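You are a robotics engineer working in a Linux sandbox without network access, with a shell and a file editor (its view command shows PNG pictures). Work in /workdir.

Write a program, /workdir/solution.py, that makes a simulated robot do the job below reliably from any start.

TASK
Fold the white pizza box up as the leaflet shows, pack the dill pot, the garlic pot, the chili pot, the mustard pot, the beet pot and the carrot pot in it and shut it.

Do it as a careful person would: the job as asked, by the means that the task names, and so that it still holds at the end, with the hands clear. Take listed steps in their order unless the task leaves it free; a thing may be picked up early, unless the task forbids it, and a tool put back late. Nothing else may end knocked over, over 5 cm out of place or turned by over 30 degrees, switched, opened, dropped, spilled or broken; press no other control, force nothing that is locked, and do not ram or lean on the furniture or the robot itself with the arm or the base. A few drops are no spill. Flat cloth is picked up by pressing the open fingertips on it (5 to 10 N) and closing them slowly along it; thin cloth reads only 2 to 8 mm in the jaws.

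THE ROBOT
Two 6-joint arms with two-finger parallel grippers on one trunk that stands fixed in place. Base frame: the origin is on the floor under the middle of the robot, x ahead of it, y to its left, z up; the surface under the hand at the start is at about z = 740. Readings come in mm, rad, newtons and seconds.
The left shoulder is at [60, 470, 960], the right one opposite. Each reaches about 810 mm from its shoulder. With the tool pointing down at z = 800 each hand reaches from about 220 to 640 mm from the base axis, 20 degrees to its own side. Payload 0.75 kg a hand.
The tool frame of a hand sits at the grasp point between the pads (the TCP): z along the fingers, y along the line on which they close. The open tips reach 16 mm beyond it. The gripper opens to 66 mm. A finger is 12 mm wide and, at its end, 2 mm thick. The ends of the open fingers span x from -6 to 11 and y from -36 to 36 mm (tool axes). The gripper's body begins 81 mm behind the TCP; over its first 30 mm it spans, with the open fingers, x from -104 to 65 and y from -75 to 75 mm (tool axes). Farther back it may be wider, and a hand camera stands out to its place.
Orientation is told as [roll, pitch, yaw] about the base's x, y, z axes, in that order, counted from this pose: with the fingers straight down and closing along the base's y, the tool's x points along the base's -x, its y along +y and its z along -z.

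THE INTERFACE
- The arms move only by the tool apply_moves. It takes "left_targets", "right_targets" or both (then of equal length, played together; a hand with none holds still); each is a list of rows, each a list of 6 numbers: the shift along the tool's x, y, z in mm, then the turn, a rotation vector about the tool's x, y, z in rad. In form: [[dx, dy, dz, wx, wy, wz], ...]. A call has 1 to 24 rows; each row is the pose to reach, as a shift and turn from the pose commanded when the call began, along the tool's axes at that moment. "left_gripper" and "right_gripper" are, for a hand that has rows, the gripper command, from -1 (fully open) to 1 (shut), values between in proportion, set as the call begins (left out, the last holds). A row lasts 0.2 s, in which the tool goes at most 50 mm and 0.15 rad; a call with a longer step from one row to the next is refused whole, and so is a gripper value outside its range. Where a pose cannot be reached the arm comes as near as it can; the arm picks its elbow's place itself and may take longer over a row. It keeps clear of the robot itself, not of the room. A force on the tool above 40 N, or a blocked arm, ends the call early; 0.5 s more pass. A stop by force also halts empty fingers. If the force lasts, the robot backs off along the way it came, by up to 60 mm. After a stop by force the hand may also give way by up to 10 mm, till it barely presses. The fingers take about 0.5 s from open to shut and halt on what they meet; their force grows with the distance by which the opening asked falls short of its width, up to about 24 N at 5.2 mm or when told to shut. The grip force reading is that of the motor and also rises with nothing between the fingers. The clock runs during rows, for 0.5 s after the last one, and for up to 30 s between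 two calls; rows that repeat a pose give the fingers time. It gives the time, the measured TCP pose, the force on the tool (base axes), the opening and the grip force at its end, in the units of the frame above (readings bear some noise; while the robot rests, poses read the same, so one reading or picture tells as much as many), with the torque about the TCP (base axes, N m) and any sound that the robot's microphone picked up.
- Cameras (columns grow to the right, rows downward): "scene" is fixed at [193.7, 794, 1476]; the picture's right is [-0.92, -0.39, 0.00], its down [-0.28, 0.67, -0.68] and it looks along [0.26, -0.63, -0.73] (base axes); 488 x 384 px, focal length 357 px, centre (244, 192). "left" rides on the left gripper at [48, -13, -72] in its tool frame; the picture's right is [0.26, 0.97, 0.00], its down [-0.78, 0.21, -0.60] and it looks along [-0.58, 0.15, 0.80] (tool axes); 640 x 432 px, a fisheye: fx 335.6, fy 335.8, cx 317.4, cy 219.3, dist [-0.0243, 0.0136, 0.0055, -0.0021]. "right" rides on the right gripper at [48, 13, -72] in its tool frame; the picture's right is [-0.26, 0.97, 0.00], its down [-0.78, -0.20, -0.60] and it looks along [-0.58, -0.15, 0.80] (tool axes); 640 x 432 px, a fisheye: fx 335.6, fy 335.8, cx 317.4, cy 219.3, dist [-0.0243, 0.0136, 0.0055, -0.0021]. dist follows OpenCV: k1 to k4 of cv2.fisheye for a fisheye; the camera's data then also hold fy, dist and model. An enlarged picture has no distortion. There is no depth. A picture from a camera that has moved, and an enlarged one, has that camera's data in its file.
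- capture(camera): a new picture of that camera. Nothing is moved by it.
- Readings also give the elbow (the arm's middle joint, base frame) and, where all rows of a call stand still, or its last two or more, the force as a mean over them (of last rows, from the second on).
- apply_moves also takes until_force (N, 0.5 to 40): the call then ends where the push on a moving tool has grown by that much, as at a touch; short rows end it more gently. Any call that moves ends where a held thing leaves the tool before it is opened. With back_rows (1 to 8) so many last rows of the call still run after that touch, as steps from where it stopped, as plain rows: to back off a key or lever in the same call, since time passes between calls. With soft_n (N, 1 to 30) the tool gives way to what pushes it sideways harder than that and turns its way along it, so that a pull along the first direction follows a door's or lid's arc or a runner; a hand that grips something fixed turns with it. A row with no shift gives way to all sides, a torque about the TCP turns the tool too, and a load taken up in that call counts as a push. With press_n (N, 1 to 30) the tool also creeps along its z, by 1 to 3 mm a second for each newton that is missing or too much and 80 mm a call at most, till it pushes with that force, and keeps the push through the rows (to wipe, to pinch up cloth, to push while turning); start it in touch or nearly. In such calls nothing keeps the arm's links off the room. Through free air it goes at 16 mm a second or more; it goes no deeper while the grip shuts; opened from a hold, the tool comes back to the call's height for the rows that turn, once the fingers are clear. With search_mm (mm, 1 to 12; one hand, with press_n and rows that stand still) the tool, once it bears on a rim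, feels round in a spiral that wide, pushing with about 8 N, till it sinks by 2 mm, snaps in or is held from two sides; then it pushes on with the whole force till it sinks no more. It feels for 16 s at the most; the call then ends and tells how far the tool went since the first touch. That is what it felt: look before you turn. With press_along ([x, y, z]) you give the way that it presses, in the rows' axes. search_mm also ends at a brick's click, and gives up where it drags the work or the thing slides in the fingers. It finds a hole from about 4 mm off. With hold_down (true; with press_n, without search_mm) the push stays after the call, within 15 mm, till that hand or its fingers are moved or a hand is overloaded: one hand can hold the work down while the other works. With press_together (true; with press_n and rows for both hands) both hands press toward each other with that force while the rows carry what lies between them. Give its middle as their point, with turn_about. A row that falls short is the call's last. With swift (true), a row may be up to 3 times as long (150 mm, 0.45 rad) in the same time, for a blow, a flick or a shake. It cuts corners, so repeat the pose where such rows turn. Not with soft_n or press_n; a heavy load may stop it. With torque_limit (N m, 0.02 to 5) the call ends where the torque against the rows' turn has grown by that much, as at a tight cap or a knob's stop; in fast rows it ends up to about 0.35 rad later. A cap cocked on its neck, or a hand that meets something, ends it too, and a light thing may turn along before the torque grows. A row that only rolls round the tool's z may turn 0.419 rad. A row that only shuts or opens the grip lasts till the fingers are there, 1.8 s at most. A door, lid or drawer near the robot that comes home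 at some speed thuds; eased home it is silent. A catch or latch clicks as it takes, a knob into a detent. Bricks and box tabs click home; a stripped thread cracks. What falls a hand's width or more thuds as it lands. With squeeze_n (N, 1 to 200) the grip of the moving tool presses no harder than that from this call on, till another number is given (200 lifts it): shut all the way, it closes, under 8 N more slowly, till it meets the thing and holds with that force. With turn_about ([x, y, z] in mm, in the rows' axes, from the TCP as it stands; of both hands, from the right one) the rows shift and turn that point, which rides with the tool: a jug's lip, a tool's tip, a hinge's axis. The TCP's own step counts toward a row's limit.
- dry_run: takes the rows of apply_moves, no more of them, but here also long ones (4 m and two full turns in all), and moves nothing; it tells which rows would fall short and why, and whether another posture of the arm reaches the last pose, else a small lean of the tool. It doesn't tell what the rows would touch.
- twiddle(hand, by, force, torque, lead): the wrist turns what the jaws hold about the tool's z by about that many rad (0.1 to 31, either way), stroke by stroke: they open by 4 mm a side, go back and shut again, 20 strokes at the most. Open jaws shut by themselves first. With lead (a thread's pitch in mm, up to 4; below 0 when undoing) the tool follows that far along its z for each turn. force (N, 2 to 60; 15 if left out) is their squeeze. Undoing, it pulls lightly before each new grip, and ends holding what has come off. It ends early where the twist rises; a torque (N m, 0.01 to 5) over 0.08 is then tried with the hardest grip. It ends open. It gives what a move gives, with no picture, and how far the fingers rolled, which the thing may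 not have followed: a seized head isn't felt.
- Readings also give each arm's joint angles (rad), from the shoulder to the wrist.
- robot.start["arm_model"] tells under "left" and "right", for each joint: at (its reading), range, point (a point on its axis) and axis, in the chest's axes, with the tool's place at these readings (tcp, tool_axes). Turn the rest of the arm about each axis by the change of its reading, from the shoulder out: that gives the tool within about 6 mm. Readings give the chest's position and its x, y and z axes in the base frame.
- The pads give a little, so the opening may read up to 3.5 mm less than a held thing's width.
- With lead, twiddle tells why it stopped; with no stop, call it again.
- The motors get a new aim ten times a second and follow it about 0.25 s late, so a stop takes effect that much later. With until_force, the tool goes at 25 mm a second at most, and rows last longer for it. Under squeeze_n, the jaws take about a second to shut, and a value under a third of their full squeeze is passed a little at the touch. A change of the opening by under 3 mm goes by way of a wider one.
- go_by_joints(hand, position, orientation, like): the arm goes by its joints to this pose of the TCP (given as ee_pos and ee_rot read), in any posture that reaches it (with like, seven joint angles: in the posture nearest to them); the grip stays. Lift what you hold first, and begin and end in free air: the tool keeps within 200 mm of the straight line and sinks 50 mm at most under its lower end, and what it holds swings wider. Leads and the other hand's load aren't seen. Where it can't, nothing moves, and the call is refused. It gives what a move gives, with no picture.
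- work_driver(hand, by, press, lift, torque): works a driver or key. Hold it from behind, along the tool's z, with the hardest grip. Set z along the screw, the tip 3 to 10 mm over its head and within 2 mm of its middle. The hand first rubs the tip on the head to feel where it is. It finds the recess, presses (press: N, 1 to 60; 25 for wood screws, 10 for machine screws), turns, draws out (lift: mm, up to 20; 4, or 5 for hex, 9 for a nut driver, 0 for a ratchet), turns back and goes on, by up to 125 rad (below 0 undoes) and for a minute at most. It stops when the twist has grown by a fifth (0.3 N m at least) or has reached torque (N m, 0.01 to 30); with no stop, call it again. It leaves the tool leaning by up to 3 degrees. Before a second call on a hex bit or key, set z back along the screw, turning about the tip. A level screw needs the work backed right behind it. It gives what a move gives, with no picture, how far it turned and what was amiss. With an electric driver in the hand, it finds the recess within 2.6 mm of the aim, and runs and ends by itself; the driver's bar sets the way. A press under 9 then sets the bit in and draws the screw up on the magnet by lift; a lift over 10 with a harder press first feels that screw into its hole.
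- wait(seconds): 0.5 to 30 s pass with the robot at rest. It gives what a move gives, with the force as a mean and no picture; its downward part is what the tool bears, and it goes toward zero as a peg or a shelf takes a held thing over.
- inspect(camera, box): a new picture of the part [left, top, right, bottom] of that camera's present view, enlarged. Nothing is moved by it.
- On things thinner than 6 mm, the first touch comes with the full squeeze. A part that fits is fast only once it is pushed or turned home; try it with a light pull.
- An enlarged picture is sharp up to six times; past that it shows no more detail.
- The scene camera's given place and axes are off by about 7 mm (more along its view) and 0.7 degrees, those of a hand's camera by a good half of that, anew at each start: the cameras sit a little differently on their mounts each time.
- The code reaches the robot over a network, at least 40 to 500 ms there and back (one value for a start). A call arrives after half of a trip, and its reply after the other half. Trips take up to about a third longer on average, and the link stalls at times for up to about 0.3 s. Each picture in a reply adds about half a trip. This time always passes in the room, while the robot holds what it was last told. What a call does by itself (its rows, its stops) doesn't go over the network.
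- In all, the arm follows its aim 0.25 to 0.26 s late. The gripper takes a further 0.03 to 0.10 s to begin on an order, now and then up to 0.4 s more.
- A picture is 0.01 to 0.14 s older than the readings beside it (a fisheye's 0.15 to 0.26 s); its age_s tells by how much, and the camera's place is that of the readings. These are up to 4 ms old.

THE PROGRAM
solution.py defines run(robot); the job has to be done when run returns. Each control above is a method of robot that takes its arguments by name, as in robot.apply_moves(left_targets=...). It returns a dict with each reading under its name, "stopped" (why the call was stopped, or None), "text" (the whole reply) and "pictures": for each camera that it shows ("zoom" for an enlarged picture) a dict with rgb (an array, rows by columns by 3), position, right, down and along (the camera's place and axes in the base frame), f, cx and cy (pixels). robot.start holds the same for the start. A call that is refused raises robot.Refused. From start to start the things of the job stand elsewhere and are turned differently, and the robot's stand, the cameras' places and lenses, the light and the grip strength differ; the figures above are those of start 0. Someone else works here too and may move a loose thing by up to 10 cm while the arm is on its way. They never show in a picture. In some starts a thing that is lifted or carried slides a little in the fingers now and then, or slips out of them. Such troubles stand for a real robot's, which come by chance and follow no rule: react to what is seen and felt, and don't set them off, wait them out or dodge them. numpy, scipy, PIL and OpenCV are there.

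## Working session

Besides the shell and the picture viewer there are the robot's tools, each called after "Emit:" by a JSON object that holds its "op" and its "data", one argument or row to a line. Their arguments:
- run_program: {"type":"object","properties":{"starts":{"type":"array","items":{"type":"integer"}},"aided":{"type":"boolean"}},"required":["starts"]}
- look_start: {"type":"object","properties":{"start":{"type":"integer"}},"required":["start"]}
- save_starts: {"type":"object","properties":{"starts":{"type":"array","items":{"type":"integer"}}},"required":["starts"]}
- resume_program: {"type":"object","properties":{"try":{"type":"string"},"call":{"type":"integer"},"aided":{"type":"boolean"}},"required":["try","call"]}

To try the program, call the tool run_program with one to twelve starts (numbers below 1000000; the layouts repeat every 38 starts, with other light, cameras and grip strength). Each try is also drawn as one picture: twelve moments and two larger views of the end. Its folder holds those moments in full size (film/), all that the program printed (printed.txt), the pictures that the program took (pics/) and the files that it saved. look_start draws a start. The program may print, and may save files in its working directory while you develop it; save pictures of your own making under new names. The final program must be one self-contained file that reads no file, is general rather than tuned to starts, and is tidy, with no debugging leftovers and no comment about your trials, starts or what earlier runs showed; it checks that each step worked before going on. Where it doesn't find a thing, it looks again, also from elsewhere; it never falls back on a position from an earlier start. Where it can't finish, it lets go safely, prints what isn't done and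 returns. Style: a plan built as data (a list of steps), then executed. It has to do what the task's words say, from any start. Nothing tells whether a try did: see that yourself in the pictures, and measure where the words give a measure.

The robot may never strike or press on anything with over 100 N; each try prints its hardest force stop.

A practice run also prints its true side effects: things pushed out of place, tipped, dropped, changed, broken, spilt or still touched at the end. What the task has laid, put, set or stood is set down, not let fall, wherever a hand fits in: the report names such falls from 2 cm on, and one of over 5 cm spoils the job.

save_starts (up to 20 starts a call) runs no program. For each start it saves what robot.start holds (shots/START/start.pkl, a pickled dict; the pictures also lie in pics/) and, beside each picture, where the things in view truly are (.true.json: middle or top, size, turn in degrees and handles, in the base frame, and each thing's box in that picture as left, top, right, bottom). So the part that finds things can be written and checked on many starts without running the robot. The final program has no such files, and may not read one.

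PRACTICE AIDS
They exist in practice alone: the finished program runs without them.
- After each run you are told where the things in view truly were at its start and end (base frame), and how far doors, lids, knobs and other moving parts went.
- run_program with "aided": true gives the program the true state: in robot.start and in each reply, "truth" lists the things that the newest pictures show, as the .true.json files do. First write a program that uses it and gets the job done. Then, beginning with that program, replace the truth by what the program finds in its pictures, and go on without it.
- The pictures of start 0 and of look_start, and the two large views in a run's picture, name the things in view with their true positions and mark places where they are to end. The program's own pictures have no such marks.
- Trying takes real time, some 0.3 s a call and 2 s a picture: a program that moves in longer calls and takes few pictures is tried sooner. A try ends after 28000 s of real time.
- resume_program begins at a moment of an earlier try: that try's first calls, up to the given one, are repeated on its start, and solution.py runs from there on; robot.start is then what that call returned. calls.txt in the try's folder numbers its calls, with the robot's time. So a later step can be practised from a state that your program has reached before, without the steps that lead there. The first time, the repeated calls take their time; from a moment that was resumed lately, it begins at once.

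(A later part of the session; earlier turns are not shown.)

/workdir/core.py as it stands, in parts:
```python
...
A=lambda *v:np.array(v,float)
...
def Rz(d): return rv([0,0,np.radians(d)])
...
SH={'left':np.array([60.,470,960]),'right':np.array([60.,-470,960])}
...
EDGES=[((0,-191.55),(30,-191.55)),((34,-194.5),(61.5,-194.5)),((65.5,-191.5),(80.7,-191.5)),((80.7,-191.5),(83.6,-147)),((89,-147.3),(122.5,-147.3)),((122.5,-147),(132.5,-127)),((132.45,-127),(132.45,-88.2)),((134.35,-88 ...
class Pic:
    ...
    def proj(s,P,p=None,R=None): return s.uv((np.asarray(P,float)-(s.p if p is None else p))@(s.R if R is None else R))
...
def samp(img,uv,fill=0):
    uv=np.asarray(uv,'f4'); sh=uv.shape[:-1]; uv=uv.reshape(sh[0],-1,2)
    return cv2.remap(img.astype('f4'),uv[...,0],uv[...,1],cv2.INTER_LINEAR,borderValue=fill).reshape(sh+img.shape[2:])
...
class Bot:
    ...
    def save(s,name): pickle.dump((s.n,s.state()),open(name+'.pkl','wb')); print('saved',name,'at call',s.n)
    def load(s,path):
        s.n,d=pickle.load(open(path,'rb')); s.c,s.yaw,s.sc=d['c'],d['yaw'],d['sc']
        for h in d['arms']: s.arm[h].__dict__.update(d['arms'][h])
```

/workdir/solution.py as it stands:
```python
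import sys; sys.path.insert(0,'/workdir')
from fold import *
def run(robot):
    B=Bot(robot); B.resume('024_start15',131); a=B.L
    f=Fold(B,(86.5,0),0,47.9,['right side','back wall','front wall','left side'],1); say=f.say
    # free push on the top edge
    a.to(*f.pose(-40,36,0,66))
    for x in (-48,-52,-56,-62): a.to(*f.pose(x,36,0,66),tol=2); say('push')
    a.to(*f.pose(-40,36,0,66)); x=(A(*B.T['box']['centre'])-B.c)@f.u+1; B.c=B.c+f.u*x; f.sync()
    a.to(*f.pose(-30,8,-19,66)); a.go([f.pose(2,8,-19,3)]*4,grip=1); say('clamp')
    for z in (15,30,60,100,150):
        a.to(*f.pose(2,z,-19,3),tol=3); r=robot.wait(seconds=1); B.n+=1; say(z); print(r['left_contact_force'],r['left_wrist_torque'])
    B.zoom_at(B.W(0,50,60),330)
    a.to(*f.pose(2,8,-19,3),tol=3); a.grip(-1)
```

```bash
cd /workdir; ls; cat core.py
```

```text
__pycache__
calfit.pkl
core.py
e1.py
e2.py
e3.py
e4.py
e5.py
e6.py
e7.py
fold.py
geo.py
kin.py
lib0.py
mont.py
pics
rect.py
runs
shots
solution.py
start0
summ.py
t.py
v
vis.py
import numpy as np, cv2, pickle
from scipy import ndimage as ndi
from scipy.optimize import least_squares
from scipy.spatial.transform import Rotation as Rot
np.set_printoptions(precision=1,suppress=True,linewidth=200)
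A=lambda *v:np.array(v,float)
R0=np.diag([-1.,1,-1])
def rv(v): return cv2.Rodrigues(np.asarray(v,float))[0]
def lv(R): return Rot.from_matrix(R).as_rotvec()
def Rz(d): return rv([0,0,np.radians(d)])
def Ry(d): return rv([0,np.radians(d),0])
def Rx(d): return rv([np.radians(d),0,0])
def rpy2R(r): return Rot.from_euler('xyz',r).as_matrix()@R0
def R2rpy(R): return Rot.from_matrix(R@R0).as_euler('xyz')
def tool(az,tilt,spin=0): return Rz(az)@Ry(-tilt)@R0@Rz(spin)
L1,L2,L3,OFF=305.94,300.0,199.7,0.1974
SH={'left':np.array([60.,470,960]),'right':np.array([60.,-470,960])}
QLO=np.array([-3.05,-1.815,0.035,-3.05,-1.83,-3.05]); QHI=np.array([3.05,1.2217,3.106,3.05,2.199,3.05])
def fk(h,q,links=False):
    s=-1 if h=='left' else 1
    A=rv([0,0,s*q[0]]); B=A@rv([0,q[1],0]); e=SH[h]+B@[L1*np.sin(OFF),0,L1*np.cos(OFF)]
    C=B@rv([0,q[2],0]); w=e+C[:,2]*L2
    D=C@rv([0,0,s*q[3]]); E=D@rv([0,q[4],0]); F=E@rv([0,0,s*q[5]])
    p=w+F[:,2]*L3
    if links: return p,F,[SH[h],SH[h],e,w,w,w],[s*A[:,2],A[:,1],B[:,1],s*C[:,2],D[:,1],s*E[:,2]]
    return p,F
def ik(h,p,R):
    """joint angles and the least margin (rad) to a limit; margin<0 if out of reach"""
    s=-1 if h=='left' else 1
    w=p-R[:,2]*L3-SH[h]; az=np.arctan2(w[1],w[0]); r=np.hypot(w[0],w[1]); d=np.hypot(r,w[2])
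    if d>L1+L2-1: return None,-(d-L1-L2+1)/100-.01
    up=np.arctan2(r,w[2]); a=np.arccos((L1*L1+d*d-L2*L2)/(2*L1*d)); b=np.arccos((L2*L2+d*d-L1*L1)/(2*L2*d))
    q1=up-a-OFF; q2=up+b-q1
    M=(rv([0,0,az])@rv([0,q1+q2,0])).T@R
    q4=np.arccos(np.clip(M[2,2],-1,1)); q3=np.arctan2(M[1,2],M[0,2]); q5=np.arctan2(M[2,1],-M[2,0])
    q=np.array([s*az,q1,q2,s*q3,q4,s*q5])
    return q,min(np.min(q-QLO),np.min(QHI-q),q4-.15)
KQ=A(65,250,200,90,120,10)
def give(h,q,F,at):
    p,R,P,Ax=fk(h,q,True); p=p+R@at
    return np.array([ax@np.cross((p-pp)/1000,F) for pp,ax in zip(P,Ax)])/KQ
def joints(r,h): return np.delete(np.array(r[h+'_joint angles']),2)
EDGES=[((0,-191.55),(30,-191.55)),((34,-194.5),(61.5,-194.5)),((65.5,-191.5),(80.7,-191.5)),((80.7,-191.5),(83.6,-147)),((89,-147.3),(122.5,-147.3)),((122.5,-147),(132.5,-127)),((132.45,-127),(132.45,-88.2)),((134.35,-88.2),(134.35,88.2)),((132.45,88.2),(132.45,122)),((133.45,122.5),(123.2,142.8)),((122.5,144.4),(92,144.45)),((121.8,188),(121.8,290)),((122.3,291.1),(83.8,306.2)),((78.2,310.4),(66.6,349.3)),((65.5,353.3),(0,353.3))]
class Pic:
    def __init__(s,d):
        s.rgb=d['rgb']; s.d=d; s.p=np.array(d['position'],float)
        U,_,V=np.linalg.svd(np.c_[d['right'],d['down'],d['along']]); s.R=U@V
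        s.f=np.array([d['f'],d.get('fy',d['f'])]); s.c=np.array([d['cx'],d['cy']])-.5
        s.k=d['dist'] if d.get('model')=='fisheye' else None
        im=s.rgb.astype('f4'); s.blue=cv2.GaussianBlur(im[...,2],(0,0),.7)
        g=cv2.GaussianBlur(im,(0,0),1); mx=g.max(2); ratio=g[...,2]/(g[...,0]+1)
        s.white=np.percentile(g[...,2][(ratio>.6)&(mx>90)],80) if ((ratio>.6)&(mx>90)).sum()>200 else 180.
        s.card=(ratio>.62)&(g[...,2]>.5*s.white)
        dark=cv2.morphologyEx((mx<.42*s.white).astype('u1'),cv2.MORPH_OPEN,np.ones((7,7)))
        s.dark=cv2.dilate(dark,np.ones((7,7)))>0
    def uv(s,X):
        if s.k is None: return s.c+s.f*X[...,:2]/np.maximum(X[...,2:],1)
        r=np.hypot(X[...,0],X[...,1])+1e-9; t=np.arctan2(r,X[...,2]); t2=t*t; k=s.k
        return s.c+s.f*X[...,:2]*(t*(1+t2*(k[0]+t2*(k[1]+t2*(k[2]+t2*k[3]))))/r)[...,None]
    def proj(s,P,p=None,R=None): return s.uv((np.asarray(P,float)-(s.p if p is None else p))@(s.R if R is None else R))
    def ray(s,uv):
        m=(np.asarray(uv,float)-s.c)/s.f
        if s.k is None: X=np.concatenate([m,np.ones(m.shape[:-1]+(1,))],-1); return X/np.linalg.norm(X,axis=-1,keepdims=True)
        td=np.linalg.norm(m,axis=-1)+1e-9; t=td.copy(); k=s.k
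        for _ in range(8): t2=t*t; t=td/(1+t2*(k[0]+t2*(k[1]+t2*(k[2]+t2*k[3]))))
        return np.concatenate([m*(np.sin(t)/td)[...,None],np.cos(t)[...,None]],-1)
def samp(img,uv,fill=0):
    uv=np.asarray(uv,'f4'); sh=uv.shape[:-1]; uv=uv.reshape(sh[0],-1,2)
    return cv2.remap(img.astype('f4'),uv[...,0],uv[...,1],cv2.INTER_LINEAR,borderValue=fill).reshape(sh+img.shape[2:])
def model_pts(edges=EDGES,step=4,z=3):
    P=[];N=[];I=[]
    for i,(a,b) in enumerate(edges):
        a=np.array(a,float);b=np.array(b,float);L=np.linalg.norm(b-a);t=(b-a)/L;n=np.array([t[1],-t[0]])
        for u in np.linspace(2.5,L-2.5,max(2,int(L/step))):
            for m in(1,-1):
                q=a+t*u;P.append([m*q[0],q[1],z]);N.append([m*n[0],n[1],0]);I.append(i)
    return np.array(P),np.array(N),np.array(I)
def find_edges(pic,uv,nv,rad):
    o=np.arange(-rad-2,rad+2.1,.5); S=uv[:,None]+nv[:,None]*o[:,None]
    b=samp(pic.blue,S); bad=samp(pic.dark,S,1)>.3
    g=(b[:,:-4]-b[:,4:])/pic.white; oo=o[2:-2]; g[bad[:,2:-2]|bad[:,:-4]|bad[:,4:]]=0
    pk=(g[:,1:-1]>=g[:,:-2])&(g[:,1:-1]>g[:,2:])&(g[:,1:-1]>.13)&(g[:,:-2]>0)&(g[:,2:]>0)
    sc=np.where(pk,np.minimum(g[:,1:-1],.3)/(1+(oo[1:-1]/rad)**2),0); j=sc.argmax(1)+1; i=np.arange(len(uv))
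    a,c,d=g[i,j-1],g[i,j],g[i,j+1]
    off=oo[j]+.25*(a-d)/np.minimum(a-2*c+d,-1e-6)
    return off,sc.max(1)>0,~bad[:,len(o)//2]
def fit_cam(pic,p,R,P,N,rads=(30,20,12,6,3,3),sp=12,sr=.1):
    """camera pose (p,R) in the frame of the model points"""
    p0,Ra=p.copy(),R.copy(); piv=R[:,2]*90
    for rad in rads:
        uv=pic.proj(P,p,R); T=np.cross(N,[0,0,1.]); tv=pic.proj(P+T,p,R)-uv; nv=np.c_[tv[:,1],-tv[:,0]]; nv/=np.linalg.norm(nv,axis=1)[:,None]+1e-9
        nv*=np.sign(((pic.proj(P+N,p,R)-uv)*nv).sum(1))[:,None]
        off,ok,vis=find_edges(pic,uv,nv,rad)
        tgt=uv[ok]+nv[ok]*off[ok,None]
        for it in range(4):
            def res(x): return ((pic.proj(P[ok],p+x[:3],rv(x[3:])@R)-tgt)*nv[ok]).sum(1)
            r=res(np.zeros(6)); E=np.diag([.1]*3+[.001]*3); J=np.array([(res(e)-r)/e.max() for e in E]).T
            sg=max(.5,rad/6); w=1/(1+(r/sg)**2)/sg**2/4
            W=np.diag([1/sp**2]*3+[1/sr**2]*3); d=np.r_[p-p0,lv(R@Ra.T)]
            H=J.T@(J*w[:,None])+W
            x=-np.linalg.solve(H,J.T@(w*r)+W@d); p=p+x[:3]; R=rv(x[3:])@R
    return p,R,dict(r=r,ok=ok,vis=vis,tgt=tgt,good=(abs(r)<1).sum(),nvis=vis.sum(),H=H,nv=nv)
MOUNT={'left':(np.array([48.4,-12.9,-72.2]),np.array([[.2565,.9665,0],[-.7758,.2059,-.5965],[-.5765,.153,.8026]]).T)}
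MOUNT['right']=(MOUNT['left'][0]*[1,-1,1],np.diag([1,-1,1.])@MOUNT['left'][1]@np.diag([-1,1,1.]))
TIPS=[np.array([[-48.1,-7.1],[1.7,-15.6],[-1.7,15.6],[-20.7,52.9]]),np.array([[44.7,11.1],[6.3,-13.0],[-6.3,13.0],[1.0,52.4]])]
TIP0=[np.array([213.,141]),np.array([419.5,191])]
def find_tips(pic,hand,shape=TIPS,at=TIP0,full=False):
    g=np.log(cv2.GaussianBlur(pic.rgb.astype('f4').max(2),(0,0),.7)+20); out=[]; R=[]
    lin=cv2.GaussianBlur(pic.rgb.astype('f4').max(2),(0,0),.7)
    mir=lambda u:u if hand=='left' else np.stack([2*pic.c[0]-u[...,0],u[...,1]],-1)
    for poly,c,sg in zip(shape,at,(1,-1)):
        P=[];N=[]
        for a,b in zip(poly,poly[1:]):
            t=(b-a)/np.linalg.norm(b-a)
            for u in np.linspace(.12,.88,12): P.append(a+(b-a)*u); N.append(sg*np.array([t[1],-t[0]]))
        P=np.array(P);N=np.array(N)
        G=np.stack(np.meshgrid(np.arange(-28,29.),np.arange(-28,29.)),-1).reshape(-1,1,2)+c
        sc=np.minimum(samp(g,mir(G+P+2*N))-samp(g,mir(G+P-2*N)),.7).mean(1); c=G[sc.argmax(),0]
        for it in range(3):
            o=np.arange(-5,5.1,.5); b=samp(lin,mir((c+P)[:,None]+N[:,None]*o[:,None])); d=np.maximum(b[:,2:]-b[:,:-2],0)**2
            off=(d*o[1:-1]).sum(1)/(d.sum(1)+1e-6); w=np.minimum(d.max(1)/300,1)/(1+(off/(2 if it==0 else .8))**2)
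            x=np.linalg.solve(N.T@(N*w[:,None])+1e-3*np.eye(2),N.T@(w*off)); c=c+x
        out.append(mir(c)); R.append((off-N@x,sc.max()))
    return (np.array(out),R) if full else np.array(out)
TIP=A(4.3,0,16.3)
MP,MN,MI=model_pts()
class Arm:
    def __init__(s,bot,h):
        s.b=bot; s.h=h; s.dq=np.zeros(6); s.mount=MOUNT[h]; s.cmd=s.read()
        s.up=np.radians([.12,.6,.55,.1,.35,.15]); s.dn=np.radians([.12,1.15,.5,.25,.45,.15]); s.dir=np.zeros(6); s.dz=0
    def read(s): return np.array(s.b.last[s.h+'_ee_pos']),rpy2R(s.b.last[s.h+'_ee_rot'])
    def q(s):
        j=joints(s.b.last,s.h); q,_=ik(s.h,*s.read())
        return j if q is None or abs(q-j).max()>.02 else (q+j)/2
    def pose(s): return fk(s.h,s.q()+s.dq)
    def opening(s): return s.b.last[s.h+'_opening']
    def force(s): return np.array(s.b.last[s.h+'_contact_force'])
    def solve(s,p,R):
        q,m=ik(s.h,p,R)
        if q is None: raise RuntimeError(f'{s.h} unreachable {p} {m}')
        q=q-s.dq
        if (q>QHI-.005).any() or (q<QLO).any(): raise RuntimeError(f'{s.h} limit {p} {np.degrees(q)}')
        return q
    def rows(s,way,step,ang,push=None,joint=False,stiff=False,load=None):
        p,R=s.aim if stiff else s.pose(); q=s.solve(p,R) if stiff else s.q(); qs=[]; s.aim=way[-1]
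        for pp,RR in way:
            pp=np.array(pp,float); w=lv(R.T@RR)
            if joint:
                q0=s.solve(p,R); q1=s.solve(pp,RR); k=max(1,int(np.ceil(abs(q1-q0)@[600,600,450,0,200,0]/step)),int(np.ceil(abs(q1-q0).max()/ang)))
                qs+=[q0+(q1-q0)*i/k for i in range(1,k+1)]
            else:
                k=max(1,int(np.ceil(max(np.linalg.norm(pp-p)/step,np.linalg.norm(w)/ang))))
                qs+=[s.solve(p+(pp-p)*i/k,R@rv(w*i/k)) for i in range(1,k+1)]
            p,R=pp,RR
        out=[]
        for g in qs:
            d=g-q; mv=(abs(d)>(.002 if stiff else .0007))&(stiff is not True); s.dir=np.where(mv,np.sign(d),s.dir); q=np.where(mv,g,q)
            c=g+np.where(s.dir>0,s.up,np.where(s.dir<0,-s.dn,0))
            if load is not None: c=c+give(s.h,g,*load)
            c=np.clip(c,QLO+.002,QHI-.002); c[2]=max(c[2],.21)
            P,Q=fk(s.h,c); out.append((P if push is None else P+push,Q))
        s.goal=qs[-1]; s.moved=qs[-1]-(qs[-3] if len(qs)>2 else s.q())
        fine=[]; p,R=s.cmd
        for P,Q in out:
            w=lv(R.T@Q); k=int(np.ceil(max(np.linalg.norm(P-p)/48,np.linalg.norm(w)/.145,1e-6)))
            fine+=[(p+(P-p)*i/k,R@rv(w*i/k)) for i in range(1,k+1)]; p,R=P,Q
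        return fine
    def learn(s):
        qc,_=ik(s.h,*s.cmd)
        if qc is None: return
        e=qc-s.q(); ok=abs(s.moved)>.01
        s.up=np.where(ok&(s.moved>0),s.up+.4*(np.clip(e,-.01,.035)-s.up),s.up); s.dn=np.where(ok&(s.moved<0),s.dn+.4*(np.clip(-e,-.01,.035)-s.dn),s.dn)
    def go(s,way,grip=None,step=35,ang=.13,push=None,joint=False,free=False,stiff=False,load=None,**kw):
        r=s.b.send({s.h:s.rows(way,step,ang,push,joint,stiff,load)},{s.h:grip},**kw)
        if free and not r['stopped']: s.learn()
        return r
    def to(s,p,R,tol=.7,n=4,via=[],**kw):
        s.go(list(via)+[(p,R)],free=True,**kw); return s.settle(p,R,tol,n)
    def settle(s,p,R,tol=.7,n=4):
        g=s.solve(p,R)
        for i in range(n):
            P,Q=s.pose()
            if np.linalg.norm(P-p)<tol and np.linalg.norm(lv(Q@R.T))<.008: return True
            e=g-s.q(); qc,_=ik(s.h,*s.cmd); big=abs(e)>A(.0008,.0008,.001,.003,.002,.004)
            rev=big&(np.sign(e)!=s.dir)
            c=np.where(rev,g+np.where(e>0,s.up,-s.dn)*.85,np.where(big,qc+e,qc)); s.dir=np.where(big,np.sign(e),s.dir)
            s.b.send({s.h:[fk(s.h,np.clip(c,QLO,QHI))]},{})
        return False
    def grip(s,g,n=3,**kw): return s.b.send({s.h:[s.cmd]*n},{s.h:g},**kw)
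    def tip(s,side=0):
        p,R=s.pose(); return p+R@(TIP+[0,side*s.opening()/2,0])
    def look(s):
        pic=Pic(s.b.cap(s.h)); pic.q=s.camq(pic); pic.p,pic.R=s.cam(pic.q); return pic
    def camq(s,pic):
        mp,mR=MOUNT[s.h]; R=pic.R@mR.T; return ik(s.h,pic.p-R@mp,R)[0]
    def cam(s,q,dq=None,mount=None):
        p,R=fk(s.h,q+(s.dq if dq is None else dq)); mp,mR=mount or s.mount; return p+R@mp,R@mR
    def calibrate(s,views,c,yaw,fixed=False):
        tips=np.median([find_tips(v[0],s.h) for v in views],0); mp,mR=MOUNT[s.h]; pic0=views[0][0]
        sg=1 if s.h=='left' else -1; T=np.array([TIP+[0,-sg*32.9,0],TIP+[0,sg*32.9,0]])
        def parts(x): return np.radians(x[:6]),(mp+x[6:9],rv(np.radians(x[9:12]))@mR),c+x[12:15],yaw+x[15]
        sig=A(1.5,1,1,1.5,2,3,3,3,3,.4,.4,.4,*([.3,.3,.3,.1] if fixed else [20,20,1.5,3]))
        def f(x):
            dq,m,cc,y=parts(x); Q=Rz(y); out=[x/sig,(pic0.proj(T,*m)-tips).ravel()/.7]
            for pic,P,tgt,nv in views:
                p,R=s.cam(pic.q,dq,m); r=((pic.proj(P,Q.T@(p-cc),Q.T@R)-tgt)*nv).sum(1)
                out.append(r/np.sqrt(np.sqrt(1+(r/.7)**2))/1.2)
            return np.concatenate(out)
        o=least_squares(f,np.zeros(16)); s.dq,s.mount,c,yaw=parts(o.x)
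        print('cal',s.h,np.round(o.x,2).tolist(),'tips',o.fun[16:20]*.7,'px %.2f'%(np.median(abs(o.fun[20:]))*1.2))
        return c,yaw
class Bot:
    def __init__(s,robot):
        s.r=robot; s.last=robot.start; s.n=0; s.T={}; s.x={}; s.c=s.yaw=s.sc=None; s.upd(robot.start)
        s.L=Arm(s,'left'); s.R=Arm(s,'right'); s.arm={'left':s.L,'right':s.R}
    def upd(s,r):
        for t in r.get('truth') or []: s.T[t['name'].replace('white pizza box','').strip() or 'box']=t
    def send(s,P,G,**kw):
        n=max(len(v) for v in P.values())
        for a in range(0,n,24):
            k=dict(kw); part={h:[v[min(i,len(v)-1)] for i in range(a,min(n,a+24))] for h,v in P.items()}
            for h,v in part.items():
                p0,Ra=s.arm[h].cmd
                k[h+'_targets']=[np.r_[Ra.T@(p-p0),lv(Ra.T@R)].tolist() for p,R in v]
                if G.get(h) is not None: k[h+'_gripper']=float(G[h])
            s.last=r=s.r.apply_moves(**k); s.n+=1; s.upd(r)
            for h in P: s.arm[h].cmd=part[h][-1]
            L=[l for l in r['text'].split('\n') if not l.startswith(('left_','right_','chest','clock','left joints','right joints','stops so'))]
            if L: print('   TXT',s.n,' | '.join(L)[:300])
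            if r['stopped'] or 'out of reach' in r['text']:
                for h in P: s.arm[h].cmd=s.arm[h].read(); s.arm[h].dir=np.zeros(6)
                break
        s.keep()
        return s.last
    def keep(s):
        with open('st.pkl','ab') as f: pickle.dump((s.n,s.state()),f)
    def resume(s,run,n):
        with open(f'/workdir/runs/{run}/st.pkl','rb') as f:
            while True:
                try: k,d=pickle.load(f)
                except EOFError: break
                if k<=n: best=d
        s.n=n; s.c,s.yaw,s.sc=best['c'],best['yaw'],best['sc']; s.x=best.get('x',{})
        for h in best['arms']: s.arm[h].__dict__.update(best['arms'][h])
    def mark(s,t): s.keep(); print('== MARK',t,s.n)
    def cap(s,c):
        r=s.r.capture(camera=c); s.n+=1; s.upd(r); return r['pictures'][c]
    def zoom(s,c,box):
        r=s.r.inspect(camera=c,box=[int(b) for b in box]); s.n+=1; s.upd(r); return r['pictures']['zoom']
    def zoom_at(s,p,half):
        c=s.sc; d=np.array(p)-c['position']; z=d@c['along']
        u=c['cx']+c['f']*(d@c['right'])/z; v=c['cy']+c['f']*(d@c['down'])/z; k=half*c['f']/z
        return s.zoom('scene',[max(0,u-k*1.27),max(0,v-k),min(488,u+k*1.27),min(384,v+k)])
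    def ang(s):
        b=s.T['box']; ab=lambda k:''.join(w[0] for w in k.split())
        return f"box {b['centre']} {b['yaw']} {b['tilt']} "+' '.join(f"{ab(k)}={t['now']:.0f}" for k,t in s.T.items() if 'now' in t and abs(t['now'])>0.9)
    def W(s,*v): return s.c+Rz(s.yaw)@A(*v)
    def inv(s,p): return Rz(-s.yaw)@(p-s.c)
    def survey(s):
        a=s.L; views=[]; sh=SH['left']
        for tgt,spin,tilt,hgt in (((0,40),0,15,230),((0,150),80,20,170),((0,-30),150,10,150),((0,60),-70,25,150),((0,-20),-140,5,190)):
            t=s.W(*tgt,0); az=np.degrees(np.arctan2(*(t-sh)[1::-1]))
            R=Rz(az+spin)@Ry(tilt)@R0; look=R@MOUNT['left'][1][:,2]
            for shift in range(0,200,20):
                p=t-look*hgt/-look[2]-R@MOUNT['left'][0]+(sh-t)*[1,1,0]/np.linalg.norm((sh-t)[:2])*shift
                p[0]=np.clip(p[0],260,s.c[0]+40)
                if ik('left',p,R)[1]>.1: break
            a.go([(p,R)],joint=True,free=True); a.grip(-1,2); pic=a.look(); Q=Rz(s.yaw)
            pp,RR,i=fit_cam(pic,Q.T@(pic.p-s.c),Q.T@pic.R,MP,MN)
            if i['good']>.7*i['nvis']: views.append((pic,MP[i['ok']],i['tgt'],i['nv'][i['ok']]))
        s.c,s.yaw=a.calibrate(views,s.c,s.yaw); print('box',s.c,s.yaw,len(views))
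    def state(s): return dict(c=s.c,yaw=s.yaw,sc=s.sc,x=s.x,arms={h:{k:v for k,v in a.__dict__.items() if k!='b'} for h,a in s.arm.items()})
    def save(s,name): pickle.dump((s.n,s.state()),open(name+'.pkl','wb')); print('saved',name,'at call',s.n)
    def load(s,path):
        s.n,d=pickle.load(open(path,'rb')); s.c,s.yaw,s.sc=d['c'],d['yaw'],d['sc']
        for h in d['arms']: s.arm[h].__dict__.update(d['arms'][h])
```

```bash
cd /workdir; cat fold.py; echo ------; cat runs/023_start15/solution.py; echo -----; cat runs/024_start15/solution.py
```

```text
from core import *
Z=A(0,0,1)
def upd(B,edges=None):
    a=B.L; pic=a.look(); Q=Rz(B.yaw); P,N=(MP,MN) if edges is None else (MP[np.isin(MI,edges)],MN[np.isin(MI,edges)])
    p,R,i=fit_cam(pic,Q.T@(pic.p-B.c),Q.T@pic.R,P,N,rads=(40,25,12,6,3,3))
    M=pic.R@R.T; B.yaw=np.degrees(np.arctan2(M[1,0],M[0,0])); c=pic.p-Rz(B.yaw)@p; B.c[:2]=c[:2]
def G(w): return float(np.clip(1-2*w/66,-1,1))
class Fold:
    def __init__(s,B,h,az,L,name,sg=1):
        s.B=B; s.a=B.L; s.h=h; s.az=az; s.L=L; s.name=name; s.sg=sg; s.d=0; s.lat=0; s.sync()
    def sync(s): s.H=s.B.W(*s.h,0); s.u=Rz(s.B.yaw+s.az)@A(1,0,0)
    def pose(s,pa,za,phi,w):
        f=np.radians(phi); e=s.u*np.cos(f)+Z*np.sin(f); z=s.u*np.sin(f)-Z*np.cos(f); R=np.c_[np.cross(s.sg*e,z),s.sg*e,z]
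        return s.H+s.u*pa+Z*(za+2*max(0,np.sin(f)))+e*w/2-R@TIP,R
    def tip(s,k):
        t=s.a.tip(k*s.sg)-s.H; return A(t@s.u,t[2])
    def phi(s): return np.degrees(np.arcsin(s.a.pose()[1][:,2]@s.u))
    def say(s,t):
        a=s.a; b=s.B.T['box']
        print(t,'A',s.tip(-1),'B',s.tip(1),'phi %.1f w'%s.phi(),a.opening(),s.B.last['left_gripper_force'],'F',A(a.force()@s.u,a.force()[2]),'d %.0f'%s.d,[s.B.T[n]['now'] for n in s.name],'%.0f'%((A(*b['centre'])-s.B.c)@s.u),b['tilt'] or '')
    def press(s,way,mode=True,**kw):
        return s.a.go(way,load=(-s.d*Z-s.lat*s.u,TIP+[0,-s.sg*s.a.opening()/2,0]),stiff=mode,**kw)
    def fb(s,F,lat=None,k=.7):
        f=s.a.force(); s.d=np.clip(s.d+k*(F-f[2]),-5,40)
        if lat is not None: s.lat=np.clip(s.lat+.5*(lat-f@s.u),-6,14)
    def hook(s,sq=14,F=24,lat=6,phis=(1,5,10,16,23,30,38,46)):
        a=s.a; L=s.L; w=L+11; s.d=0; s.lat=0
        a.to(*s.pose(-7,8,-3,w),step=10,grip=G(w),squeeze_n=200)
        a.go([s.pose(-7,3,-3,w)],step=2)
        s.d=4; s.press([s.pose(-7,3,-3,w)]); s.say('down')
        s.fb(9); s.press([s.pose(-6,3,-3,L+3)]*4,grip=G(L-5),squeeze_n=7); s.say('close')
        w=a.opening(); pa=s.tip(-1)[0]; s.lat=3
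        s.fb(F); s.press([s.pose(pa,3,-3.5,w),s.pose(pa,3,-1.5,w)],'track'); s.say('press')
        s.fb(F,lat); s.press([s.pose(pa,3,-1.5,w)]*3,grip=G(L-9),squeeze_n=sq); s.say('squeeze')
        s.pa=pa
        return s.lean(phis,F,lat,L-6)
    def lean(s,phis,F,lat,wmin=-1):
        a=s.a
        for phi in phis:
            w=a.opening(); s.fb(F,lat); s.pa=s.tip(-1)[0]
            s.press([s.pose(s.pa,3,phi,w)],'track',ang=.05); s.say(phi)
            if a.opening()<wmin: return False
        return True
------
import sys; sys.path.insert(0,'/workdir')
from fold import *
def run(robot):
    B=Bot(robot); B.load('/workdir/runs/014_start15/cal.pkl'); a=B.L
    f=Fold(B,(86.5,0),0,47.9,['right side'],1); say=f.say; f.say=lambda t:None
    a.to(*f.pose(-7,70,-3,66),grip=-1,joint=True); upd(B); f.sync()
    f.hook(sq=17,lat=8,phis=(1,6,14,22,30,38,46)); say('hook')
    for k in range(4):
        f.lat=0; f.d-=16; w=56; f.pa=f.tip(-1)[0]; ph=f.phi()
        f.press([f.pose(f.pa,3,ph,a.opening())])
        f.press([f.pose(f.pa,3,ph,w)]*2,grip=G(w)); say('open')
        f.press([f.pose(f.pa,3,-2,w)],'track')
        f.fb(20); f.press([f.pose(f.pa,3,-2,45)]*4,grip=G(32),squeeze_n=16); say('sq')
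        if a.opening()<35: break
        f.lean((5,15,30,46),22,4,36); say('lean')
    pa=f.tip(-1)[0]; f.d=8; f.press([f.pose(pa,3,0,3)]*3,grip=1,squeeze_n=200); say('clamp')
    f.press([f.pose(pa,3,6,3)]); say('90')
    def rest(t):
        pa=f.tip(-1)[0]; f.d=0; f.press([f.pose(pa,4,0,3)]); a.go([f.pose(pa,4,0,50)]*2,grip=G(50)); say(t)
        a.go([f.pose(pa,3,0,3)]*4,grip=1); return pa
    pa=rest('rest'); f.d=10; f.press([f.pose(pa,3,6,3)]); say('90'); robot.wait(seconds=30); robot.wait(seconds=30); B.n+=2
    pa=rest('rest60s'); f.pa=pa; f.lean((15,30,45),14,0); say('lean'); f.lean((20,0),14,0); pa=rest('rest')
    x=(A(*B.T['box']['centre'])-B.c)@f.u+1; B.c=B.c+f.u*x; f.sync()
    a.go([f.pose(0,7,0,3)]); a.grip(-1,3); a.to(*f.pose(-44,6,0,66)); say('wide'); B.mark('wide')
    f.d=14; f.press([f.pose(-44,3,0,66)]); say('p')
    f.lean((15,30,45),20,0); say('lean')
    for w in (50,40,30,22,14,8):
        f.fb(20); f.press([f.pose(f.tip(-1)[0],3,45,w)]*2,grip=G(w)); say(w)
    B.zoom_at(B.W(86,0,30),120)
    p,R=a.pose(); a.go([(p+Z*5,R)]); a.go([f.pose(-55,8,45,66)]*2,grip=-1); say('o'); a.go([f.pose(-55,80,45,66)]); say('end')
-----
import sys; sys.path.insert(0,'/workdir')
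from fold import *
def run(robot):
    B=Bot(robot); B.resume('023_start15',91); a=B.L
    f=Fold(B,(86.5,0),0,47.9,['right side'],1); say=f.say; f.say=lambda t:None
    a.go([f.pose(0,3,0,3)]); a.grip(1,4); f.d=10
    def rest(t):
        pa=f.tip(-1)[0]; f.d=0; f.press([f.pose(pa,4,0,3)]); a.go([f.pose(pa,4,0,50)]*2,grip=G(50)); print(t,B.T['right side']['now'])
        a.go([f.pose(pa,3,0,3)]*4,grip=1); return pa
    pa=rest('r0')
    for k in range(4):
        f.d=10; f.press([f.pose(pa,3,35,3)]); say('hold')
        for i in range(2*(k+1)-1): robot.wait(seconds=30); B.n+=1
        pa=rest('rest')
    x=(A(*B.T['box']['centre'])-B.c)@f.u+1; B.c=B.c+f.u*x; f.sync()
    a.go([f.pose(0,7,0,3)]); a.grip(-1,3); a.to(*f.pose(-47,6,0,66)); say('wide'); B.mark('wide')
    f.d=14; f.press([f.pose(-47,3,0,66)]); say('p')
    f.lean((15,30),20,0); say('lean')
    for w,ph in ((54,30),(44,35),(34,40),(25,40),(18,40),(12,40)):
        f.fb(20); f.press([f.pose(f.tip(-1)[0],3,ph,w)]*2,grip=G(w)); say(w)
    B.zoom_at(B.W(86,0,30),120)
    p,R=a.pose(); a.go([(p+Z*5,R)]); a.go([f.pose(-55,8,45,66)]*2,grip=-1); say('o'); a.go([f.pose(-55,80,45,66)]); say('end')
    x=(A(*B.T['box']['centre'])-B.c)@f.u+1; B.c=B.c+f.u*x; f.sync()
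    a.to(*f.pose(-33,70,0,66)); a.go([f.pose(-33,4,0,66)]);a.go([f.pose(0,3,0,3)]*4,grip=1); 
    for ph in (-20,-40):
        f.d=8; f.press([f.pose(f.tip(-1)[0],6,ph,3)],'track'); say('rev'); rest('rest')
    a.grip(-1)
```

View /workdir/start0/pics/000_scene.png

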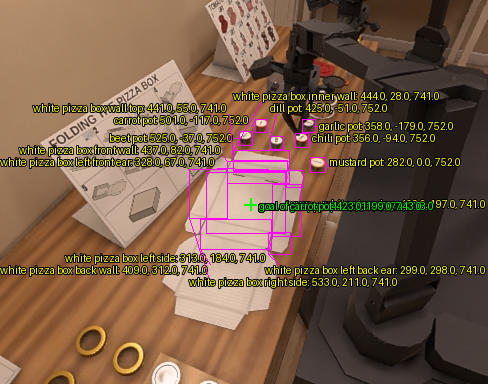

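```bash
cd /workdir; ls v shots/0 shots/0/* start0 start0/pics runs/025_start15 | head -120; cat shots/0/pics/*scene.true.json | head -c 3500
```

```text
shots/0/start.pkl

runs/025_start15:
calls.txt
film
film.png
pics
printed.txt
solution.py
st.pkl

shots/0:
pics
start.pkl

shots/0/pics:
000_left.json
000_left.png
000_left.true.json
000_right.json
000_right.png
000_right.true.json
000_scene.json
000_scene.png
000_scene.true.json

start0:
pics

start0/pics:
000_left.json
000_left.png
000_right.json
000_right.png
000_scene.json
000_scene.png

v:
a.png
b.png
scenes0.png
scenes12.png
scenes24.png
scenes36.png
{"time_s": 0.0, "things": [{"name": "white pizza box", "centre": [423.0, 197.0, 741.0], "size": [173.0, 183.0, 3.0], "yaw": 7.0, "tilt": 0, "foot_top_z": [740.0, 743.0], "box": [206, 172, 285, 233]}, {"name": "dill pot", "centre": [425.0, -51.0, 752.0], "size": [42.0, 42.0, 25.0], "yaw": 105.0, "tilt": 0, "foot_top_z": [740.0, 765.0], "box": [270, 136, 283, 149]}, {"name": "white pizza box inside", "top": [423.0, 199.0, 743.0], "size": [146.0, 146.0], "yaw": 7.0}, {"name": "garlic pot", "centre": [358.0, -179.0, 752.0], "size": [42.0, 42.0, 25.0], "yaw": -7.0, "tilt": 0, "foot_top_z": [740.0, 765.0], "box": [302, 119, 315, 132]}, {"name": "chili pot", "centre": [356.0, -94.0, 752.0], "size": [42.0, 42.0, 25.0], "yaw": -106.0, "tilt": 0, "foot_top_z": [740.0, 765.0], "box": [295, 133, 308, 147]}, {"name": "mustard pot", "centre": [282.0, 0.0, 752.0], "size": [42.0, 42.0, 25.0], "yaw": 179.0, "tilt": 0, "foot_top_z": [740.0, 765.0], "box": [310, 157, 325, 172]}, {"name": "beet pot", "centre": [525.0, -37.0, 752.0], "size": [42.0, 42.0, 25.0], "yaw": -109.0, "tilt": 0, "foot_top_z": [740.0, 765.0], "box": [239, 131, 252, 145]}, {"name": "carrot pot", "centre": [501.0, -117.0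, 752.0], "size": [42.0, 42.0, 25.0], "yaw": -89.0, "tilt": 0, "foot_top_z": [740.0, 765.0], "box": [255, 119, 267, 132]}, {"name": "white pizza box left side", "centre": [313.0, 184.0, 741.0], "moves": "turns", "axis": [-0.12, 0.99, 0.0], "pivot": [337.0, 187.0, 741.0], "now": 0.0, "shut_open": [90.0, 0.0], "box": [272, 184, 301, 236]}, {"name": "white pizza box left front ear", "centre": [328.0, 67.0, 741.0], "handles": [[340.0, 46.0, 741.0]], "moves": "turns", "axis": [-0.99, -0.12, 0.0], "pivot": [323.0, 96.0, 741.0], "now": -0.0, "shut_open": [90.0, 0.0], "box": [286, 170, 303, 187]}, {"name": "white pizza box front wall", "centre": [437.0, 82.0, 741.0], "moves": "turns", "axis": [-0.99, -0.12, 0.0], "pivot": [434.0, 106.0, 741.0], "now": -0.0, "shut_open": [90.0, 0.0], "box": [227, 161, 289, 183]}, {"name": "white pizza box wall top", "centre": [441.0, 55.0, 741.0], "moves": "turns", "axis": [-0.99, -0.12, 0.0], "pivot": [440.0, 59.0, 741.0], "now": -0.0, "shut_open": [90.0, 0.0], "box": [233, 160, 287, 171]}, {"name": "white pizza box inner wall", "centre": [444.0, 28.0, 741.0], "handles": [[446.0, 13.0, 741.0]], "moves": "turns", "axis": [-0.99, -0.12, 0.0], "pivot": [441.0, 52.0, 741.0], "now": 0.0, "shut_open": [90.0, 0.0], "box": [233, 150, 289, 170]}, {"name": "white pizza box left back ear", "centre": [299.0, 298.0, 741.0], "handles": [[306.0, 320.0, 741.0]], "moves": "turns", "axis": [0.99, 0.12, 0.0], "pivot": [302.0, 271.0, 741.0], "now": 0.0, "shut_open": [90.0, 0.0], "box": [268, 232, 290, 254]}, {"name": "white pizza box back wall", "centre": [409.0, 312.0, 741.0], "moves": "turns", "axis": [0.99, 0.12, 0.0], "pivot": [412.0, 288.0, 741.0], "now": -0.0, "shut_open": [90.0, 0.0], "box": [200, 219, 271, 249]}, {"name": "white pizza box right side", "centre":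 [533.0, 211.0, 741.0], "moves": "turns", "axis": [0.12, -0.99, 0.0], "pivot": [509.0, 208.0, 741.0], "now": 0.0, "shut_open": [90.0, 0.0], "box": [189, 169, 227, 218]}]}
```

```bash
cd /workdir; ls runs; ls runs/001*/pics runs/002*/pics | head -60; cat mont.py
```

```text
003_start3
004_start11
005_start11
006_start11
007_start11
007_start9
008_start11
009_start11
010_start11
011_start11
012_start11
013_start11
014_start15
015_start15
016_start15
017_start15
018_start15
019_start15
020_start15
021_start15
022_start15
023_start15
024_start15
025_start15
import sys
from PIL import Image, ImageDraw
def mont(files,out,cols=3,scale=1.0,crop=None):
    ims=[Image.open(f).convert('RGB') for f in files]
    if crop: ims=[i.crop(crop) for i in ims]
    w=int(max(i.size[0] for i in ims)*scale);h=int(max(i.size[1] for i in ims)*scale)
    rows=(len(ims)+cols-1)//cols
    M=Image.new('RGB',(w*min(cols,len(ims)),h*rows))
    for k,(i,f) in enumerate(zip(ims,files)):
        i=i.resize((int(i.size[0]*scale),int(i.size[1]*scale)),Image.LANCZOS)
        ImageDraw.Draw(i).text((3,3),f.split('/')[-1],fill=(0,255,0))
        M.paste(i,(w*(k%cols),h*(k//cols)))
    M.save(out)
if __name__=='__main__':
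    mont(sys.argv[4:],sys.argv[1],int(sys.argv[2]),float(sys.argv[3]))ls: cannot access 'runs/001*/pics': No such file or directory
ls: cannot access 'runs/002*/pics': No such file or directory
```

```bash
cd /workdir; ls runs/003_start3/pics runs/004_start11/pics | head -80; ls pics | head; ls v
```

```text
runs/003_start3/pics:
000_left.json
000_left.png
000_right.json
000_right.png
000_scene.json
000_scene.png
001_zoom.json
001_zoom.png
002_zoom.json
002_zoom.png
003_zoom.json
003_zoom.png
004_zoom.json
004_zoom.png
005_zoom.json
005_zoom.png
006_zoom.json
006_zoom.png

runs/004_start11/pics:
000_left.json
000_left.png
000_right.json
000_right.png
000_scene.json
000_scene.png
003_left.json
003_left.png
004_zoom.json
004_zoom.png
007_left.json
007_left.png
008_zoom.json
008_zoom.png
010_left.json
010_left.png
011_zoom.json
011_zoom.png
014_zoom.json
014_zoom.png
016_zoom.json
016_zoom.png
019_zoom.json
019_zoom.png
021_zoom.json
021_zoom.png
024_zoom.json
024_zoom.png
026_zoom.json
026_zoom.png
029_zoom.json
029_zoom.png
031_zoom.json
031_zoom.png
032_left.json
032_left.png
a.png
b.png
scenes0.png
scenes12.png
scenes24.png
scenes36.png
```

```bash
cd /workdir; python3 mont.py v/a.png 3 0.8 runs/003_start3/pics/00[1-6]_zoom.png; python3 -c "
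from PIL import Image
print(Image.open('v/a.png').size)"
```

```text
(1170, 614)
```

View /workdir/v/a.png

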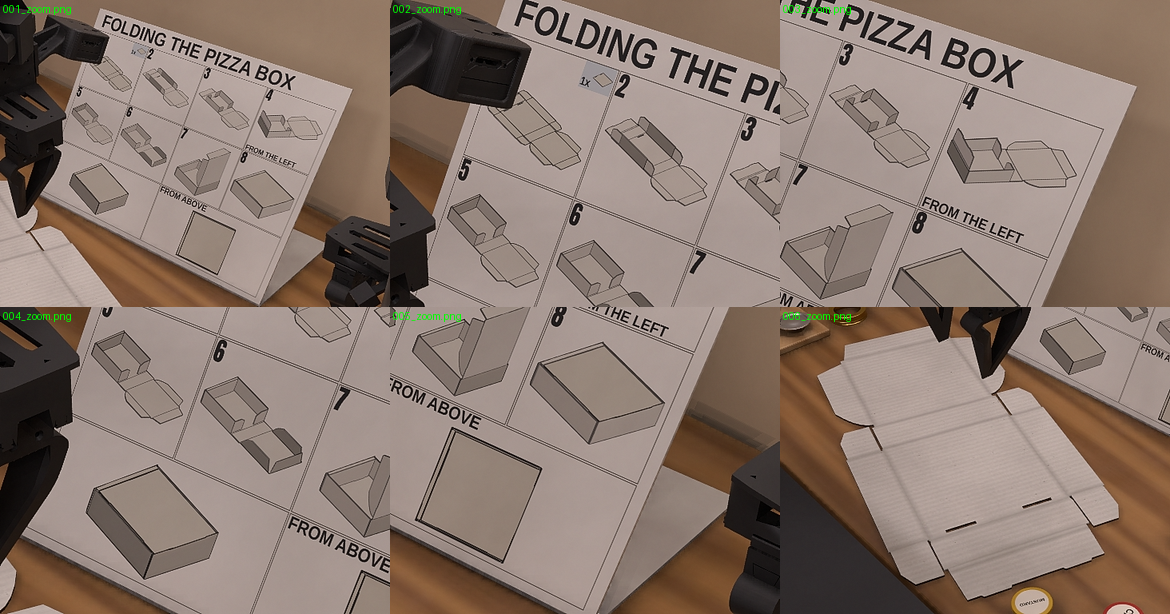

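```bash
cd /workdir; cat > top.py <<'E'
from core import *
import json,sys
from PIL import Image
def top(n,k=.3):
    st=pickle.load(open(f'shots/{n}/start.pkl','rb')); T=json.load(open(f'shots/{n}/pics/000_scene.true.json'))['things']
    ys=np.arange(950,-550,-1/k); xs=np.arange(850,100,-1/k); P=np.stack(np.meshgrid(xs,ys,indexing='ij'),-1); P=np.concatenate([P,np.full(P.shape[:2]+(1,),742.)],-1)
    pic=Pic(st['pictures']['scene']); im=samp(pic.rgb,pic.proj(P)).astype('u1').copy()
    px=lambda x,y:(int((950-y)*k),int((850-x)*k))
    for h,c in(('left',(0,255,0)),('right',(0,200,255))): cv2.circle(im,px(*SH[h][:2]),int(585*k),c,1)
    cv2.putText(im,str(n),(3,14),0,.5,(255,255,0),1)
    for t in T:
        if t['name'].endswith('pot'): cv2.circle(im,px(*t['centre'][:2]),int(21*k),(255,0,255),1)
        if t['name']=='white pizza box':
            for a,b in EDGES:
                for m in(1,-1):
                    q=[A(*t['centre'])+Rz(t['yaw'])@A(m*v[0],v[1],0) for v in(a,b)]; cv2.line(im,px(*q[0][:2]),px(*q[1][:2]),(255,0,0),1)
    return im
if __name__=='__main__':
    ns=[int(a) for a in sys.argv[1:]]; ims=[top(n) for n in ns]
    while len(ims)%4: ims.append(ims[0]*0)
    Image.fromarray(np.vstack([np.hstack(ims[i:i+4]) for i in range(0,len(ims),4)])).save('v/a.png')
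E
python3 top.py $(seq 0 19)
```

```text
(no output)
```

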